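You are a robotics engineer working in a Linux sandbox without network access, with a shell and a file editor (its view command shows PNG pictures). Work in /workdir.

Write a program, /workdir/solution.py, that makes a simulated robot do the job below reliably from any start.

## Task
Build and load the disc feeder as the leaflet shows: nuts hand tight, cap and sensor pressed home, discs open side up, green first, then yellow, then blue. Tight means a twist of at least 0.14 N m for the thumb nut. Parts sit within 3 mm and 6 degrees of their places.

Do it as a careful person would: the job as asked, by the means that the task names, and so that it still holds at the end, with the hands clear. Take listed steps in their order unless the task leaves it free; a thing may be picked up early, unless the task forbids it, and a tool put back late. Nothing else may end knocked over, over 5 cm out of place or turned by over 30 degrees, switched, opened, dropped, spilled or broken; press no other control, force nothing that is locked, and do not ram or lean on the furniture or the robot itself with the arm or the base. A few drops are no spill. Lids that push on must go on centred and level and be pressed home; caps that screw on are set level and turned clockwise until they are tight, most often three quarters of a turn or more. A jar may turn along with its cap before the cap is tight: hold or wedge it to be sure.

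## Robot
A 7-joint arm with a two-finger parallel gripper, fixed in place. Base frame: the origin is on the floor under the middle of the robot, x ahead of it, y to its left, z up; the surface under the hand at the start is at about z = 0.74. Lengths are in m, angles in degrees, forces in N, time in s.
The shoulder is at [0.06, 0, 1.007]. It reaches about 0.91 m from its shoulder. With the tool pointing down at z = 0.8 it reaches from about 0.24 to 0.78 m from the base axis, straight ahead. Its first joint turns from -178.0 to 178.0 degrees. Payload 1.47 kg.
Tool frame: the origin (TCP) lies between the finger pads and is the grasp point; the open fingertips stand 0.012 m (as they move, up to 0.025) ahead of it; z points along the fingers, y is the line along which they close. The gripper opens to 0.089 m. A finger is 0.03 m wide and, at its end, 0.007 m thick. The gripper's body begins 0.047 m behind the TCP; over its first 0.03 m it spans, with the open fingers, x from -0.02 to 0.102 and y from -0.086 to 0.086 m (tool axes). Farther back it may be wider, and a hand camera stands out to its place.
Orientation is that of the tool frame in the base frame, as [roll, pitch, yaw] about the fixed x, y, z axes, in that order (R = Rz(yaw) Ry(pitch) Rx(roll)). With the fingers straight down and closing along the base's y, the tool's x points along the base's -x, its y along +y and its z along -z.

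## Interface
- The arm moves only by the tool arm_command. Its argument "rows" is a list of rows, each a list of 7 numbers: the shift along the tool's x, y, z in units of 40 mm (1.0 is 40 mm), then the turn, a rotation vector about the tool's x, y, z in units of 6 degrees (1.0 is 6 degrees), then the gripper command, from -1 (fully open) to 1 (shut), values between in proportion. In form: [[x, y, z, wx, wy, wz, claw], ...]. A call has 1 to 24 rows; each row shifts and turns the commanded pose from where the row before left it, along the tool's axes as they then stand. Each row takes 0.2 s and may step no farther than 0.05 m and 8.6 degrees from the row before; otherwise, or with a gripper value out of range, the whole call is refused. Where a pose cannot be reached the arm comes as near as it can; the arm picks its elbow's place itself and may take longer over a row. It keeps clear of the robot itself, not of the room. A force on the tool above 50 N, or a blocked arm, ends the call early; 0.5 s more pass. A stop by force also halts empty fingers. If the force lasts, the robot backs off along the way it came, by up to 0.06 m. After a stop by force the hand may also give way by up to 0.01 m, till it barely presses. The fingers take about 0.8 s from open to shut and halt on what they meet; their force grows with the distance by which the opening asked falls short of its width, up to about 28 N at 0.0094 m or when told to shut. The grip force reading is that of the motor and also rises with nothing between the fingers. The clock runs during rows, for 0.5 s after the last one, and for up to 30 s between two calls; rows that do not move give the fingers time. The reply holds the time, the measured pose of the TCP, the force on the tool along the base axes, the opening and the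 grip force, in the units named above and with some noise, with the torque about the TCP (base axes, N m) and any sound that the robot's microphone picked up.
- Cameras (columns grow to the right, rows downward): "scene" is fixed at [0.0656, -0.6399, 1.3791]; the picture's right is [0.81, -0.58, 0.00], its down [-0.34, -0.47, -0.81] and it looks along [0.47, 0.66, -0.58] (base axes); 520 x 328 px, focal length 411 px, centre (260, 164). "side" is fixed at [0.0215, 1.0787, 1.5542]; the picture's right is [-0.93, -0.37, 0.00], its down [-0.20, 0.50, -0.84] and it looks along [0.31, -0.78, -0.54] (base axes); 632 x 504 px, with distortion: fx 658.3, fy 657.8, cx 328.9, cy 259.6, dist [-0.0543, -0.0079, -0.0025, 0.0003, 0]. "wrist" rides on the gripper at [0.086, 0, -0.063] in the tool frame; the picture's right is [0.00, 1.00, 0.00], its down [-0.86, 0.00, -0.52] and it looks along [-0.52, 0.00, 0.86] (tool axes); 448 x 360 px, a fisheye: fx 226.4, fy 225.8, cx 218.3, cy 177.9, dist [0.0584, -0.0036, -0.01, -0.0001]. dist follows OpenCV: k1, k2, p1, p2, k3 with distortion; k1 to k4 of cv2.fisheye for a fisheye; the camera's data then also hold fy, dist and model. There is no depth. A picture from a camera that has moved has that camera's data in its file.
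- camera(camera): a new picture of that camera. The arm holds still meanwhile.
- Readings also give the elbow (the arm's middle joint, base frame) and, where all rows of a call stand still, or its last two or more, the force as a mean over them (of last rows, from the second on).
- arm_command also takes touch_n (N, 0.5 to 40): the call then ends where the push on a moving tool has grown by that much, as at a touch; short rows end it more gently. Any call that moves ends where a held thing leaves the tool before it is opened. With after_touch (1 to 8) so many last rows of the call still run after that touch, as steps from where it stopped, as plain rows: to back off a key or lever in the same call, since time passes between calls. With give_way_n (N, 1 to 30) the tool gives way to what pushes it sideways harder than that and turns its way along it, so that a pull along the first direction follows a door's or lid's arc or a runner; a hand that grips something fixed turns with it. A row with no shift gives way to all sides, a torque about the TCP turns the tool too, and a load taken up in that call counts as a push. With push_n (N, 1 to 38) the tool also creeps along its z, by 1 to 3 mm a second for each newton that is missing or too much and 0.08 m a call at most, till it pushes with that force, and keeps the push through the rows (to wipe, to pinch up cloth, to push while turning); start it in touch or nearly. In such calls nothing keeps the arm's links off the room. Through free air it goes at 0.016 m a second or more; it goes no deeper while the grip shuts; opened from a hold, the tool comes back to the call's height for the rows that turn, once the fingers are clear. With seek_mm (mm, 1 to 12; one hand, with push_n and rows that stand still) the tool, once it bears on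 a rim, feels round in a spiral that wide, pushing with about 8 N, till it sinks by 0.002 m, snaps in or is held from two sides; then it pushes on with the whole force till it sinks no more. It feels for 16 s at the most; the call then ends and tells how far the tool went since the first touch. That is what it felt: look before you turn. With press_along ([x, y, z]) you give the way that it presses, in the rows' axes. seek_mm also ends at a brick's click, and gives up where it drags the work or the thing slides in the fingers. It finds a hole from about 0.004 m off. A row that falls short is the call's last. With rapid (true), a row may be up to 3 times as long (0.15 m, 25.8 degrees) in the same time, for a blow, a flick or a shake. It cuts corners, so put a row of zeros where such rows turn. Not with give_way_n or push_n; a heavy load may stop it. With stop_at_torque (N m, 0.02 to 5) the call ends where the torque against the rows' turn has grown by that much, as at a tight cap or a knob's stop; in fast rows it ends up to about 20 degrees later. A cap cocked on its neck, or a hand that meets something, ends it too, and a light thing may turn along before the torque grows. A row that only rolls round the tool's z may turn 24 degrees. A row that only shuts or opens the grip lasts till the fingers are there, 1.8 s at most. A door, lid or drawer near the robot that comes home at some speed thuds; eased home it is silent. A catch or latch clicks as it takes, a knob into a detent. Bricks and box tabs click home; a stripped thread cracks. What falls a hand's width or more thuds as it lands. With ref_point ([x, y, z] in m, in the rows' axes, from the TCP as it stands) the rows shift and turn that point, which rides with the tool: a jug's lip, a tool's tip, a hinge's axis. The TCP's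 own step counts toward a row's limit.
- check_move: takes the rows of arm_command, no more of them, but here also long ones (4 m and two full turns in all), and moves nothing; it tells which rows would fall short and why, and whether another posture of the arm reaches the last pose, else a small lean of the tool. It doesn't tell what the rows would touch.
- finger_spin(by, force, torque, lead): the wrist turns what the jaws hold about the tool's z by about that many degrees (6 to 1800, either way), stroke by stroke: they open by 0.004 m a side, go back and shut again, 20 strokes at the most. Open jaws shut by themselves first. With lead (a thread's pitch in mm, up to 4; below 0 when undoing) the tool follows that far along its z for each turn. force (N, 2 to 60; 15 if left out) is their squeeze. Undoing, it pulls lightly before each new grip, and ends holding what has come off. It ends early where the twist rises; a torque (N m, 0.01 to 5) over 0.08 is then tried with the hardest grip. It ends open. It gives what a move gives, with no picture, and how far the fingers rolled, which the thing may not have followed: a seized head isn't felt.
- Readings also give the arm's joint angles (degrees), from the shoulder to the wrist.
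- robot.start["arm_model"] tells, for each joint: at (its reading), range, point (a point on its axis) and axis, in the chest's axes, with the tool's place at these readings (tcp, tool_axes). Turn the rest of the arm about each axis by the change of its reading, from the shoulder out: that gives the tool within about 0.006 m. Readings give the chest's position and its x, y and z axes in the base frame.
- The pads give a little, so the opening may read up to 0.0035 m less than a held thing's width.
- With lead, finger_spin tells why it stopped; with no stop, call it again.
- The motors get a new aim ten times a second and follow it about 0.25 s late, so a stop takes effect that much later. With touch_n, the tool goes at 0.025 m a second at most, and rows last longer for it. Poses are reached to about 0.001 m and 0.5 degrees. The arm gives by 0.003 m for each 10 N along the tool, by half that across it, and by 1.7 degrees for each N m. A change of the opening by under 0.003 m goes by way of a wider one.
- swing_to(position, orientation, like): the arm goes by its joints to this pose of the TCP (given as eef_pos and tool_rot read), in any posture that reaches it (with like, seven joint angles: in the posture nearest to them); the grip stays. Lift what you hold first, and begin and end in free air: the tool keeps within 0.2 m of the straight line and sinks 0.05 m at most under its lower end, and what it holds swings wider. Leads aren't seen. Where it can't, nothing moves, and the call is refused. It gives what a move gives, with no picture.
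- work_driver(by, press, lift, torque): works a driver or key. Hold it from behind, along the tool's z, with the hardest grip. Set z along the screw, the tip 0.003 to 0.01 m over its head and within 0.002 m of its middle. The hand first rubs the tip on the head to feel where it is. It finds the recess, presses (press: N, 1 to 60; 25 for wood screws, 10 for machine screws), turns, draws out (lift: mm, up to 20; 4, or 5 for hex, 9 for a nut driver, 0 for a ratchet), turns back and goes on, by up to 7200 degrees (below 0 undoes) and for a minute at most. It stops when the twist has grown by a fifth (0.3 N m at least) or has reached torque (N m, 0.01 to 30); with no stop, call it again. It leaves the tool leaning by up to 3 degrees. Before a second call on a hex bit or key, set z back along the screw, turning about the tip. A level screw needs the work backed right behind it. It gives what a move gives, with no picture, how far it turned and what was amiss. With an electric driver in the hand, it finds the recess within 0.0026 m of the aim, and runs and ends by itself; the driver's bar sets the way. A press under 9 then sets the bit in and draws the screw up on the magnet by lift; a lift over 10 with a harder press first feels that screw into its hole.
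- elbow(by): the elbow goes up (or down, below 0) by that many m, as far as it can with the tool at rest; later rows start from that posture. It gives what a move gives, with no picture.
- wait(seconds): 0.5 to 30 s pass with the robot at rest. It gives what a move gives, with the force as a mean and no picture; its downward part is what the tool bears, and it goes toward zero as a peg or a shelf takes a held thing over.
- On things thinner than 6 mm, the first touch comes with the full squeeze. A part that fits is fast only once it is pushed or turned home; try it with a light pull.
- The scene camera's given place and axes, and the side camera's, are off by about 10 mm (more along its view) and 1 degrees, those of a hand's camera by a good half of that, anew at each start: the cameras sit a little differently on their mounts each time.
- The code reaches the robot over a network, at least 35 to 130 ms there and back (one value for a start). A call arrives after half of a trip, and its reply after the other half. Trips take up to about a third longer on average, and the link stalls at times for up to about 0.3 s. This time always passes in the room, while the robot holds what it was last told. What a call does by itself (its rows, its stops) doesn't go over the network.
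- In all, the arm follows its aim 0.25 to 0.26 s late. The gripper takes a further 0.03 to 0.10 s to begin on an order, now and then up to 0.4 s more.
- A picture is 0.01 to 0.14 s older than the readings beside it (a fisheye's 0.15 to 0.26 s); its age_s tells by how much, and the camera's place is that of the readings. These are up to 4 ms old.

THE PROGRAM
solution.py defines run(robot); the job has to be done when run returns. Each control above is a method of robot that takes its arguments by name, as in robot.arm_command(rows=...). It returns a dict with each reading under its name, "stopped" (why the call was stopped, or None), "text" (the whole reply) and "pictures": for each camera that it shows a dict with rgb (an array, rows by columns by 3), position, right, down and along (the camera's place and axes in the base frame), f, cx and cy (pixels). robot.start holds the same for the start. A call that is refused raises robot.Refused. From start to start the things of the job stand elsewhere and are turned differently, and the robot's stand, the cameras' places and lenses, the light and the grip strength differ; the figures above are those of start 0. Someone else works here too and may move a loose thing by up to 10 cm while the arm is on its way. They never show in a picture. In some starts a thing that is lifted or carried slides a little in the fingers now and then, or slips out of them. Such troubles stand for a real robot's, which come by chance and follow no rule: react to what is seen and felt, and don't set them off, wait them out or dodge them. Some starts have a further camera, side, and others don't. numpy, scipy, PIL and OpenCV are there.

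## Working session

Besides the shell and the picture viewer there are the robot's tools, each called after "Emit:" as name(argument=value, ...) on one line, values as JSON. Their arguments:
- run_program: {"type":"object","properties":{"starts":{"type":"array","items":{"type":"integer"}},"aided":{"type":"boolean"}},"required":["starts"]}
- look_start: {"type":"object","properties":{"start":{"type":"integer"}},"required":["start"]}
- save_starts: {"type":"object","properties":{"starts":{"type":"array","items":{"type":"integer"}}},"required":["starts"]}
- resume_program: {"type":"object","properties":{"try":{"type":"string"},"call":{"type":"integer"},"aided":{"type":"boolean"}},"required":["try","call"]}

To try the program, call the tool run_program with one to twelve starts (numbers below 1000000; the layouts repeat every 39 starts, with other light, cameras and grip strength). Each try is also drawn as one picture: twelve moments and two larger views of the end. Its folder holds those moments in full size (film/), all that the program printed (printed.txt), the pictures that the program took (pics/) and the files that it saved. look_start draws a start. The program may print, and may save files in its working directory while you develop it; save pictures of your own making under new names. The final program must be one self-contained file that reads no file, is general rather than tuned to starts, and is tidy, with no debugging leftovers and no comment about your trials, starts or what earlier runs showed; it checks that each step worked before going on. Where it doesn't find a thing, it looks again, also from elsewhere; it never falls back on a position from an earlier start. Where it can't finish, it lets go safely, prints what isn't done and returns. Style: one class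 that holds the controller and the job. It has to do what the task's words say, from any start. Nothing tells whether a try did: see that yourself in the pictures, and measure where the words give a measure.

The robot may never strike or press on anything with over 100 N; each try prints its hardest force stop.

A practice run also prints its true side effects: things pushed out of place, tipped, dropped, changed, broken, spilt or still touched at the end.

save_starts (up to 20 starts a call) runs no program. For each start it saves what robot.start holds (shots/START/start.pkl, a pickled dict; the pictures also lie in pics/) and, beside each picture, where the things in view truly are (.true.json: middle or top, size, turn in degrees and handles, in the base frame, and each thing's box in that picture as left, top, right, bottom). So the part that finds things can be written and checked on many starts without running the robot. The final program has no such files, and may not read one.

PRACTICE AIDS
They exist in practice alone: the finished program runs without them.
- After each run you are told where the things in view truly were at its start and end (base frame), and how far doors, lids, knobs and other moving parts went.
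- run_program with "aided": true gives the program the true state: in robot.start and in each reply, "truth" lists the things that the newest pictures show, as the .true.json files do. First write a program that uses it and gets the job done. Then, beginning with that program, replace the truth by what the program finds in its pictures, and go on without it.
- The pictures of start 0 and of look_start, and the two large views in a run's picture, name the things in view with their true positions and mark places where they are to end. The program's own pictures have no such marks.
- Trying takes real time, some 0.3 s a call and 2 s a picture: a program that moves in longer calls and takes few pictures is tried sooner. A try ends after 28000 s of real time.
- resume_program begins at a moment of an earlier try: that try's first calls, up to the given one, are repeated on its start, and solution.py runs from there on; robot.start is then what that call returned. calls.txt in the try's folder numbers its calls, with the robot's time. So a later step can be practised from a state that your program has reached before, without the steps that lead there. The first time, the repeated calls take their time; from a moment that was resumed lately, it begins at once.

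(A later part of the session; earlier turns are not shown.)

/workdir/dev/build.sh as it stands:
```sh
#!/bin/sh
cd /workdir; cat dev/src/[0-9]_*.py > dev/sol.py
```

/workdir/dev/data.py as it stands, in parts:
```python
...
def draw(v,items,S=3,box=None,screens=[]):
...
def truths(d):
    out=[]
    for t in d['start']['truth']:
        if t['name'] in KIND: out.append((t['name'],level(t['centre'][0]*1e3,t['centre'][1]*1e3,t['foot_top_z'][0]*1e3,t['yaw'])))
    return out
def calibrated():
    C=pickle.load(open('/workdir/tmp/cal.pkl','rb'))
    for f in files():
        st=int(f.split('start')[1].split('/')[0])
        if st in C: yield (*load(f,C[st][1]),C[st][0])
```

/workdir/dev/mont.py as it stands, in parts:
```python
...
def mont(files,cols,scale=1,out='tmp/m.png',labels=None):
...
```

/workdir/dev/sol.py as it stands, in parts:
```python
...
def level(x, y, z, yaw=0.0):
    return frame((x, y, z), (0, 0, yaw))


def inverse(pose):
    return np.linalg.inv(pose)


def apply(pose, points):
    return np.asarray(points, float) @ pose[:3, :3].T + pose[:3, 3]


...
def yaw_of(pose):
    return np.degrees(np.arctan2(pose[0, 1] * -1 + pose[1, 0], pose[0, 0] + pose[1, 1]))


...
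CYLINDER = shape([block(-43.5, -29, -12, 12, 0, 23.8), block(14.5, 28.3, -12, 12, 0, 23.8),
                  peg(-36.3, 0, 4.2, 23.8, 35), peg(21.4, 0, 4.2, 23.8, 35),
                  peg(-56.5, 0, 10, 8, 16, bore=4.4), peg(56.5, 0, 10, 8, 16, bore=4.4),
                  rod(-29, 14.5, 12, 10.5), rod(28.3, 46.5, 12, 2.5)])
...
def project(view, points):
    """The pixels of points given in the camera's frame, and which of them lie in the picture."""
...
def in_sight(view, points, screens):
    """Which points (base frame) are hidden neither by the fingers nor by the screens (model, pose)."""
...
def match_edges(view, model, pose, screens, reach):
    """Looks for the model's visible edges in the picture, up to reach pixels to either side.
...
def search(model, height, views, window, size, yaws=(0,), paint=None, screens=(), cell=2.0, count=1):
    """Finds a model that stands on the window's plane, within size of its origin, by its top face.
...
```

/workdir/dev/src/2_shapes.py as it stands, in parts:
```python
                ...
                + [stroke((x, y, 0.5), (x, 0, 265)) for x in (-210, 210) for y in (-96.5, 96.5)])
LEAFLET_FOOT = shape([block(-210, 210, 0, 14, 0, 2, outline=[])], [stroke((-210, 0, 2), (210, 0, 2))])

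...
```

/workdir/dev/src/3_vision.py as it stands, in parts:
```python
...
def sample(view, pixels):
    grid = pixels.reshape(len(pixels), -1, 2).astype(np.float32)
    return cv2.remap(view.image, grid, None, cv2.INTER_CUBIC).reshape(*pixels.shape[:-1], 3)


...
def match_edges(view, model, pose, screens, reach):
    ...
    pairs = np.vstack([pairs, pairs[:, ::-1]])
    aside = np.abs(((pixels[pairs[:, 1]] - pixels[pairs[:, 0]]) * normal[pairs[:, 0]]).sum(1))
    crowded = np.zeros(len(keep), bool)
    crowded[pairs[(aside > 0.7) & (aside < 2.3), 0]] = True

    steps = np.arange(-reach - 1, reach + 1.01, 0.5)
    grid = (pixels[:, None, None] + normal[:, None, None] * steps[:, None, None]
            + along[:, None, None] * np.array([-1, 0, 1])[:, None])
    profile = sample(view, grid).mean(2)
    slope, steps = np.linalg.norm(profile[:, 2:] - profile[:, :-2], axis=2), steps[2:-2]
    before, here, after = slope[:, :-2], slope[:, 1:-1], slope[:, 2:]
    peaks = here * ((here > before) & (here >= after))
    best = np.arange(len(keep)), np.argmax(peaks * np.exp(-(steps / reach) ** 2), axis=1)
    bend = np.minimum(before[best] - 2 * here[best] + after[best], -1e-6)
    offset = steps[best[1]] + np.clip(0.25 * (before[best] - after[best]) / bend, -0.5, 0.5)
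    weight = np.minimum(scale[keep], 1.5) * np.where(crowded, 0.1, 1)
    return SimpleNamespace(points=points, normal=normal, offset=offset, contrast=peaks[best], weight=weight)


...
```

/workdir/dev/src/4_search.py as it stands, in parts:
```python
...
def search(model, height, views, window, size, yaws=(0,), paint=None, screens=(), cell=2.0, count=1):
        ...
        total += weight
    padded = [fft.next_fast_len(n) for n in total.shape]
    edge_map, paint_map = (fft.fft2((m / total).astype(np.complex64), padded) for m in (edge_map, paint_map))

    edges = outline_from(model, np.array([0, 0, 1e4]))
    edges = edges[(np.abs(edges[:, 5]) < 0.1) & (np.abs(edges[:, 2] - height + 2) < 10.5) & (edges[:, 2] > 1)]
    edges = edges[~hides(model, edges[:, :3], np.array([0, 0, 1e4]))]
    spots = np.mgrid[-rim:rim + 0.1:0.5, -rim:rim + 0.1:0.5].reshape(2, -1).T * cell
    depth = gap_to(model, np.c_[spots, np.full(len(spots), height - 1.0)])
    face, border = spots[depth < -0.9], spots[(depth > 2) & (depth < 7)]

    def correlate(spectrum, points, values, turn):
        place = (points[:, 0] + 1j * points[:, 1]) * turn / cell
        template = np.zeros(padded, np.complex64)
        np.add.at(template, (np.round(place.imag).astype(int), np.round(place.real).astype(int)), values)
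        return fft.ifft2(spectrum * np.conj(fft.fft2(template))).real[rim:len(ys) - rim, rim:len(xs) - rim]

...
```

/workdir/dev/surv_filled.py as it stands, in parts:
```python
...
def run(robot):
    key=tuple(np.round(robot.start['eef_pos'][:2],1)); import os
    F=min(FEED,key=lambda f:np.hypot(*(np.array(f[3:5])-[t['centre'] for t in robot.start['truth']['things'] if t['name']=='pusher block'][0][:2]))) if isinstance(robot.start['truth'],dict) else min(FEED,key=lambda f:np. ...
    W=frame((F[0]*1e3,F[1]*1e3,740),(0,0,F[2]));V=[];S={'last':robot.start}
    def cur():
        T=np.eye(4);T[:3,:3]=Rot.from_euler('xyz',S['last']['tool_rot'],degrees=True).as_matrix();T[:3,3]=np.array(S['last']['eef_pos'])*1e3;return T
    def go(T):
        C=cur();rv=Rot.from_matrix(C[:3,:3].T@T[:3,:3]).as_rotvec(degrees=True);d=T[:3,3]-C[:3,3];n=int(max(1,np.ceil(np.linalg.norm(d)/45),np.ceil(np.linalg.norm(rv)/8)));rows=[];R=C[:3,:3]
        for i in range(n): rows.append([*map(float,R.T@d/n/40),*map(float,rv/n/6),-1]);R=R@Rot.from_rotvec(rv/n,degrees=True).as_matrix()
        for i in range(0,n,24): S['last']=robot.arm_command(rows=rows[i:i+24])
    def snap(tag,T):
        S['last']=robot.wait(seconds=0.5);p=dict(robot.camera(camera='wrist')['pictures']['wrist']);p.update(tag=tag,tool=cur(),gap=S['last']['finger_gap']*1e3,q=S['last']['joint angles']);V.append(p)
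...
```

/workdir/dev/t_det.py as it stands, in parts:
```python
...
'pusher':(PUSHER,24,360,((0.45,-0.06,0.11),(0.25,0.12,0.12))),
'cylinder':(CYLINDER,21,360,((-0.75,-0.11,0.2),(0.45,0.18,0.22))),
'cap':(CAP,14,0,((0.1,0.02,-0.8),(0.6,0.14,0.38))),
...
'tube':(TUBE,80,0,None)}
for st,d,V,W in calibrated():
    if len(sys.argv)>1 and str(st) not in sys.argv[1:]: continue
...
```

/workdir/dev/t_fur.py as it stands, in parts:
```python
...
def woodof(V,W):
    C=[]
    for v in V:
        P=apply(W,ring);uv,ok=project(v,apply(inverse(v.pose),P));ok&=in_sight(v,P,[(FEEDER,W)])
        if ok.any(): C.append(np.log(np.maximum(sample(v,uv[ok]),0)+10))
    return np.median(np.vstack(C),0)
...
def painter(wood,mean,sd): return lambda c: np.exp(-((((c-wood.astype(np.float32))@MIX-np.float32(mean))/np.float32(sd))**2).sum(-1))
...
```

```bash
cd /workdir && sed -i 's/height - 1.0)\])/height - 1.8)])/' dev/src/4_search.py && sed -i "s/(CYLINDER,21,/(CYLINDER,24,/" dev/t_det.py && dev/build.sh && export OMP_NUM_THREADS=1 && (python3 dev/t_det.py 0 1 2 7 9 10 12 > tmp/d1.txt & python3 dev/t_det.py 14 17 18 27 31 34 37 > tmp/d2.txt; wait; cat tmp/d1.txt tmp/d2.txt | sed 's/0\././g')
```

```text
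Traceback (most recent call last):
  File "/workdir/dev/t_det.py", line 15, in <module>
    c=search(LEAFLET_FOOT,2,S,W@level(0,230,0),(250,170),np.arange(-30,31,2),painter(wood,(0.1,-0.03,0.13),(0.6,0.12,0.13)),cell=3,count=5)
  File "/workdir/dev/sol.py", line 424, in search
    values = np.r_[np.full(len(face), 1 / len(face)), np.full(len(border), -0.7 / len(border))]
                                      ~~^~~~~~~~~~~
ZeroDivisionError: division by zero
Traceback (most recent call last):
  File "/workdir/dev/t_det.py", line 15, in <module>
    c=search(LEAFLET_FOOT,2,S,W@level(0,230,0),(250,170),np.arange(-30,31,2),painter(wood,(0.1,-0.03,0.13),(0.6,0.12,0.13)),cell=3,count=5)
  File "/workdir/dev/sol.py", line 424, in search
    values = np.r_[np.full(len(face), 1 / len(face)), np.full(len(border), -0.7 / len(border))]
                                      ~~^~~~~~~~~~~
ZeroDivisionError: division by zero
```

```bash
cd /workdir && sed -i 's/block(-210, 210, 0, 14, 0, 2, outline/block(-210, 210, 0, 14, -4, 2, outline/' dev/src/2_shapes.py && dev/build.sh && export OMP_NUM_THREADS=1 && (python3 dev/t_det.py 0 1 2 7 9 10 12 > tmp/d1.txt & python3 dev/t_det.py 14 17 18 27 31 34 37 > tmp/d2.txt; wait; cat tmp/d1.txt tmp/d2.txt | sed 's/0\././g')
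```

```text
0 bri .82/.86* .24/.25 | gre .72/.75* .12/.31 | yel .80/.77* .17/.25 | blu .72/.77* .29/.25 | sen .71/.90* .24/.30 | pus .84/.85* .35/.48 | cyl .47/.65* .28/.38 | cap .65/.65* .28/.47 | nut .68/.76* .65/.81* .32/.44 | tub .65/.50* .45/.31 | 16s
1 bri .71/.81* .22/.23 | gre .69/.82* .17/.31 | yel .68/.80* .13/.14 | blu .69/.77* .26/.23 | sen .72/.88* .24/.36 | pus .59/.90* .28/.54 | cyl .38/.65* .22/.51 | cap .65/.64* .24/.35 | nut .65/.78* .54/.63* .21/.39 | tub .66/.67* .36/.31 | 18s
2 bri .82/.84* .28/.32 | gre .74/.69* .09/.32 | yel .72/.78* .09/.19 | blu .76/.80* .35/.24 | sen .76/.84* .32/.43 | pus .75/.85* .40/.34 | cyl .44/.62* .30/.16 | cap .71/.57* .22/.48 | nut .67/.73* .64/.71* .47/.29 | tub .70/.66* .48/.29 | 17s
7 bri .78/.81* .22/.29 | gre .75/.67* .14/.30 | yel .77/.77* .13/.29 | blu .72/.77* .30/.20 | sen .70/.87* .24/.42 | pus .82/.80* .35/.54 | cyl .38/.54* .25/.29 | cap .75/.61* .32/.49 | nut .80/.76* .70/.64* .40/.28 | tub .69/.63* .38/.32 | 18s
9 bri .79/.76* .20/.29 | gre .70/.51* .10/.36 | yel .82/.76* .11/.19 | blu .76/.57* .35/.23 | sen .73/.71* .30/.34 | pus .80/.60* .32/.31 | cyl .38/.52* .25/.25 | cap .50/.62* .24/.28 | nut .69/.79* .65/.65* .37/.37 | tub .69/.54* .40/.29 | 14s
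10 bri .79/.79* .26/.22 | gre .72/.70* .12/.28 | yel .76/.59* .14/.11 | blu .68/.53* .31/.21 | sen .76/.84* .30/.30 | pus .85/.75* .37/.47 | cyl .41/.45* .25/.30 | cap .56/.61* .26/.34 | nut .75/.78* .68/.63* .37/.49 | tub .67/.56* .45/.28 | 17s
12 bri .76/.81* .22/.28 | gre .74/.72* .12/.34 | yel .78/.85* .13/.14 | blu .78/.80* .34/.19 | sen .71/.81* .30/.40 | pus .84/.85* .41/.54 | cyl .38/.65* .26/.38 | cap .64/.68* .25/.45 | nut .71/.60* .67/.76* .38/.38 | tub .71/.65* .44/.24 | 15s
14 bri .82/.77* .31/.28 | gre .74/.56* .11/.32 | yel .72/.67* .12/.22 | blu .78/.64* .34/.22 | sen .67/.82* .19/.40 | pus .85/.75* .37/.42 | cyl .46/.63* .25/.25 | cap .59/.64* .23/.46 | nut .67/.76* .64/.72* .36/.39 | tub .64/.56* .51/.34 | 15s
17 bri .75/.79* .28/.30 | gre .67/.65* .11/.27 | yel .69/.79* .09/.12 | blu .75/.58* .37/.17 | sen .65/.85* .24/.35 | pus .75/.84* .34/.45 | cyl .42/.57* .30/.36 | cap .68/.64* .20/.40 | nut .67/.68* .66/.68* .38/.32 | tub .62/.43* .44/.27 | 18s
18 bri .74/.79* .22/.25 | gre .74/.63* .11/.24 | yel .83/.72* .09/.16 | blu .70/.69* .31/.20 | sen .70/.83* .27/.32 | pus .81/.87* .31/.46 | cyl .38/.37* .31/.37 | cap .74/.75* .22/.40 | nut .67/.56* .60/.69* .48/.24 | tub .67/.55* .38/.29 | 17s
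27 bri .73/.77* .23/.24 | gre .67/.67* .11/.27 | yel .70/.79* .10/.14 | blu .75/.56* .34/.21 | sen .57/.82* .24/.34 | pus .84/.70* .33/.54 | cyl .40/.39* .28/.46 | cap .68/.69* .19/.23 | nut .67/.65* .57/.72* .38/.31 | tub .58/.42* .42/.28 | 18s
31 bri .75/.85* .25/.21 | gre .79/.76* .12/.22 | yel .69/.79* .10/.13 | blu .73/.77* .33/.22 | sen .70/.90* .25/.44 | pus .76/.84* .36/.50 | cyl .36/.45* .32/.49 | cap .63/.60* .26/.34 | nut .74/.87* .67/.64* .37/.24 | tub .69/.62* .44/.31 | 16s
34 bri .81/.81* .30/.22 | gre .71/.65* .13/.33 | yel .74/.80* .11/.16 | blu .79/.65* .30/.18 | sen .72/.82* .24/.35 | pus .71/.86* .40/.39 | cyl .38/.65* .26/.44 | cap .72/.63* .29/.45 | nut .74/.74* .64/.67* .40/.33 | tub .72/.61* .54/.28 | 15s
37 bri .80/.79* .22/.20 | gre .70/.53* .11/.28 | yel .76/.78* .11/.13 | blu .71/.61* .37/.23 | sen .74/.85* .25/.38 | pus .83/.77* .39/.47 | cyl .39/.52* .29/.49 | cap .69/.62* .22/.45 | nut .74/.64* .63/.65* .43/.35 | tub .68/.51* .37/.25 | 14s
```

```bash
cd /workdir && python3 - <<'E'
p='dev/src/4_search.py';s=open(p).read()
s=s.replace("np.full(len(spots), height - 1.8)","np.full(len(spots), 1.0)")
open(p,'w').write(s)
p='dev/src/3_vision.py';s=open(p).read()
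s=s.replace('''    profile = sample(view, grid).mean(2)
    slope, steps = np.linalg.norm(profile[:, 2:] - profile[:, :-2], axis=2), steps[2:-2]
    before, here, after = slope[:, :-2], slope[:, 1:-1], slope[:, 2:]
    peaks = here * ((here > before) & (here >= after))
''','''    strip = sample(view, grid)
    profile, steps = strip.mean(2), steps[2:-2]
    slope = np.linalg.norm(profile[:, 2:] - profile[:, :-2], axis=2)
    lengthwise = np.linalg.norm(strip[:, 2:-2, 2] - strip[:, 2:-2, 0], axis=2)
    before, here, after = slope[:, :-2], slope[:, 1:-1], slope[:, 2:]
    peaks = np.maximum(here - 0.6 * lengthwise, 0) * ((here > before) & (here >= after))
''')
open(p,'w').write(s)
s=open('dev/t_det.py').read()
s=s.replace("for st,d,V,W in calibrated():","import os\nif os.environ.get('CYL'): K={'c%d'%h+str(i):(CYLINDER,h,360,pt) for h in(16,20) for i,pt in enumerate([((-0.75,-0.11,0.2),(0.45,0.18,0.22)),((-0.9,-0.11,0.22),(0.55,0.2,0.25))])}\nfor st,d,V,W in calibrated():")
open('dev/t_det.py','w').write(s)
E
dev/build.sh && export OMP_NUM_THREADS=1 CYL=1 && (python3 dev/t_det.py 0 1 2 7 9 10 12 > tmp/d1.txt & python3 dev/t_det.py 14 17 18 27 31 34 37 > tmp/d2.txt; wait; cat tmp/d1.txt tmp/d2.txt | sed 's/0\././g')
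```

```text
0 c16 .42/.58* .22/.28 | c16 .44/.58* .23/.28 | c20 .47/.58* .24/.28 | c20 .48/.58* .24/.28 | 10s
1 c16 .36/.59* .21/.32 | c16 .39/.59* .21/.23 | c20 .38/.59* .20/.11 | c20 .41/.59* .20/.08 | 11s
2 c16 .46/.55* .27/.24 | c16 .49/.55* .25/.24 | c20 .47/.55* .27/.24 | c20 .49/.55* .25/.39 | 12s
7 c16 .40/.50* .28/.30 | c16 .42/.50* .28/.30 | c20 .40/.50* .26/.20 | c20 .41/.50* .26/.20 | 11s
9 c16 .36/.46* .29/.23 | c16 .41/.46* .27/.23 | c20 .38/.46* .27/.22 | c20 .41/.46* .26/.23 | 12s
10 c16 .38/.38* .27/.22 | c16 .39/.38* .27/.22 | c20 .40/.37* .27/.22 | c20 .41/.37* .27/.22 | 12s
12 c16 .35/.60* .25/.24 | c16 .39/.60* .25/.22 | c20 .36/.60* .26/.24 | c20 .40/.60* .26/.22 | 12s
14 c16 .43/.57* .23/.24 | c16 .44/.57* .23/.24 | c20 .46/.57* .23/.24 | c20 .46/.57* .23/.24 | 9s
17 c16 .39/.50* .25/.27 | c16 .40/.48* .26/.28 | c20 .42/.48* .26/.28 | c20 .43/.48* .27/.28 | 14s
18 c16 .33/.47* .27/.28 | c16 .37/.34* .27/.28 | c20 .36/.34* .27/.28 | c20 .40/.34* .29/.28 | 12s
27 c16 .41/.51* .34/.39 | c16 .44/.51* .34/.39 | c20 .42/.50* .32/.39 | c20 .44/.30* .32/.39 | 10s
31 c16 .43/.51* .32/.26 | c16 .47/.50* .30/.26 | c20 .42/.39* .30/.32 | c20 .47/.39* .29/.35 | 10s
34 c16 .44/.57* .22/.20 | c16 .48/.57* .24/.17 | c20 .43/.57* .22/.20 | c20 .47/.57* .24/.20 | 11s
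37 c16 .45/.45* .23/.23 | c16 .49/.45* .25/.23 | c20 .42/.45* .22/.22 | c20 .45/.45* .24/.22 | 10s
```

```bash
cd /workdir && cat > dev/t4.py <<'E'
from t_fur import *
ims=[]
for st,d,V,W in calibrated():
    if st not in(10,18,27,31,37,7): continue
    wood=woodof(V,W);S=V[:10];P=[T for n,T in truths(d) if n=='air cylinder'][0]
    s,T=search(CYLINDER,20,S,level(*P[:2,3],742),(30,30),np.arange(0,360,6),painter(wood,(-0.9,-0.11,0.22),(0.55,0.2,0.25)))[0]
    T2,q=fit(CYLINDER,T,S,(3,3,2,.1,.1,3),reaches=(3,2,1.5));T3,q3=fit(CYLINDER,P,S,(3,3,2,.1,.1,3),reaches=(2,1.5,1.5))
    f=lambda T:(np.r_[(inverse(P)@T)[:3,3],yaw_of(inverse(P)@T)])
    print(st,f(T),f(T2),'%.2f'%q,f(T3),'%.2f'%q3)
    vs=sorted(V,key=lambda v:np.linalg.norm(v.pose[:3,3]-P[:3,3]))
    vs=[v for v in vs if match_edges(v,CYLINDER,P,[],1.5) is not None][:2]
    ims+=[draw(v,[(CYLINDER,T3)],4,400) for v in vs]
mont(ims,4,1,'tmp/a.png')
E
python3 dev/t4.py
```

```text
7 [ 0.  0.  3. -2.] [ 0.27  0.2   3.82 -1.03] 0.51 [ 0.18  0.21  3.19 -0.77] 0.50
10 [-0.  0. -2. -0.] [ 0.75 -0.08 -1.11  0.52] 0.37 [ 0.75 -0.11 -0.59  0.52] 0.38
18 [-0.  0. -2. -0.] [-0.04 -1.24 -2.17  2.71] 0.34 [ 0.04  1.16  0.59 -0.35] 0.46
27 [-0.3   2.81  2.    3.  ] [-0.69  3.22 -1.08  3.7 ] 0.29 [-0.5  -0.11  0.85 -0.08] 0.51
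31 [ 0.24  1.99  2.   -1.  ] [-0.09  0.63  1.43 -0.07] 0.50 [-0.2  -0.12  0.23  0.05] 0.51
37 [-1.06  1.7   2.    2.  ] [0.38 0.22 1.33 0.65] 0.45 [0.79 0.08 1.29 0.29] 0.46
```

View /workdir/tmp/a.png

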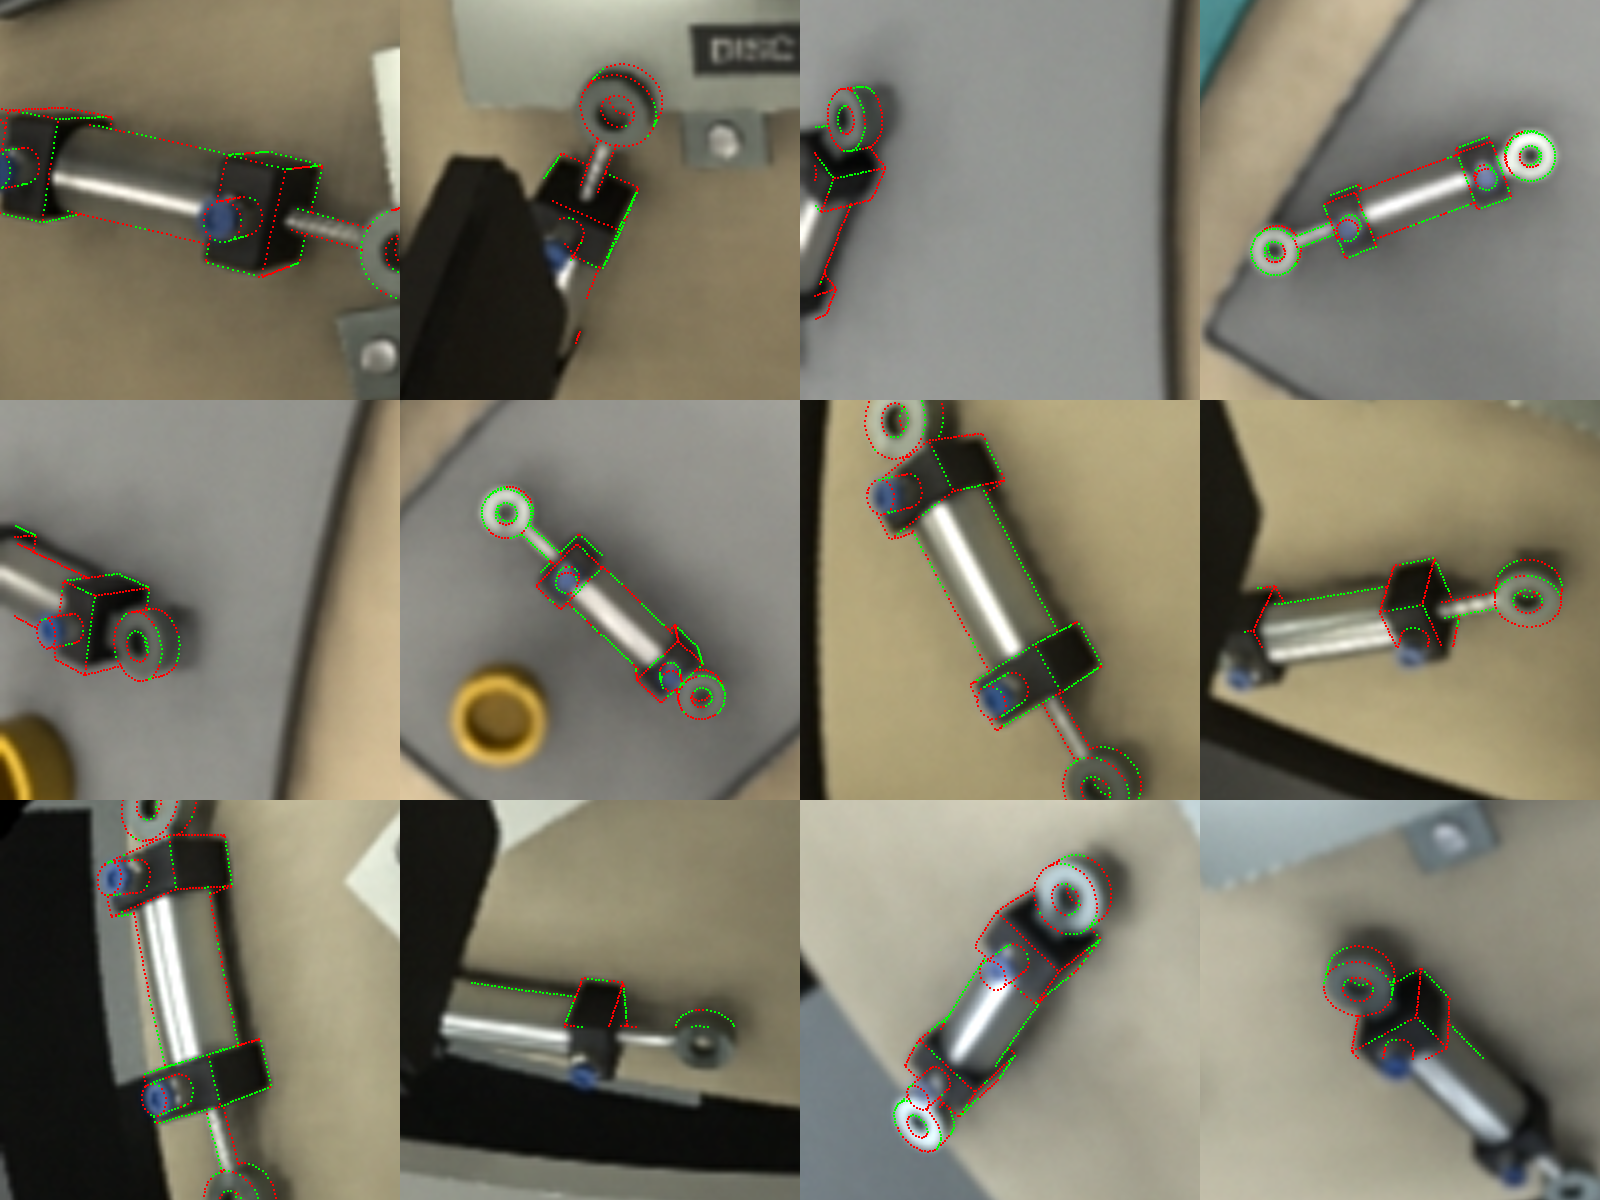

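```bash
cd /workdir && cat > dev/t5.py <<'E'
from t_fur import *
ims=[];lab=[]
for st,d,V,W in calibrated():
    P=[T for n,T in truths(d) if n=='light sensor'][0];P=fit(SENSOR,P,V,(2,2,1,.1,.1,2),reaches=(2,1.5))[0]
    for s in(-1,1):
        X,Z=np.meshgrid(np.arange(-20,20,.33)*-s,np.arange(38,-4,-.33));G=apply(P,np.dstack([X,0*X+10*s,Z]));best=(0,None)
        for v in V:
            e=apply(inverse(P),v.pose[:3,3]);q=e[1]*s/(e@e)*226
            uv,ok=project(v,apply(inverse(v.pose),G))
            if ok.all() and in_sight(v,G[::10,::10].reshape(-1,3),[]).all() and q>best[0]: best=(q,cv2.remap(v.image,uv.astype(np.float32),None,cv2.INTER_CUBIC))
        ims.append(np.clip(best[1][:,:,::-1]*1.6,0,255).astype(np.uint8) if best[0] else np.zeros((128,122,3),np.uint8));lab.append('%d %+d %.2f'%(st,s,best[0]))
mont(ims,14,1,'tmp/a.png',lab)
E
python3 dev/t5.py
```

```text
(no output)
```

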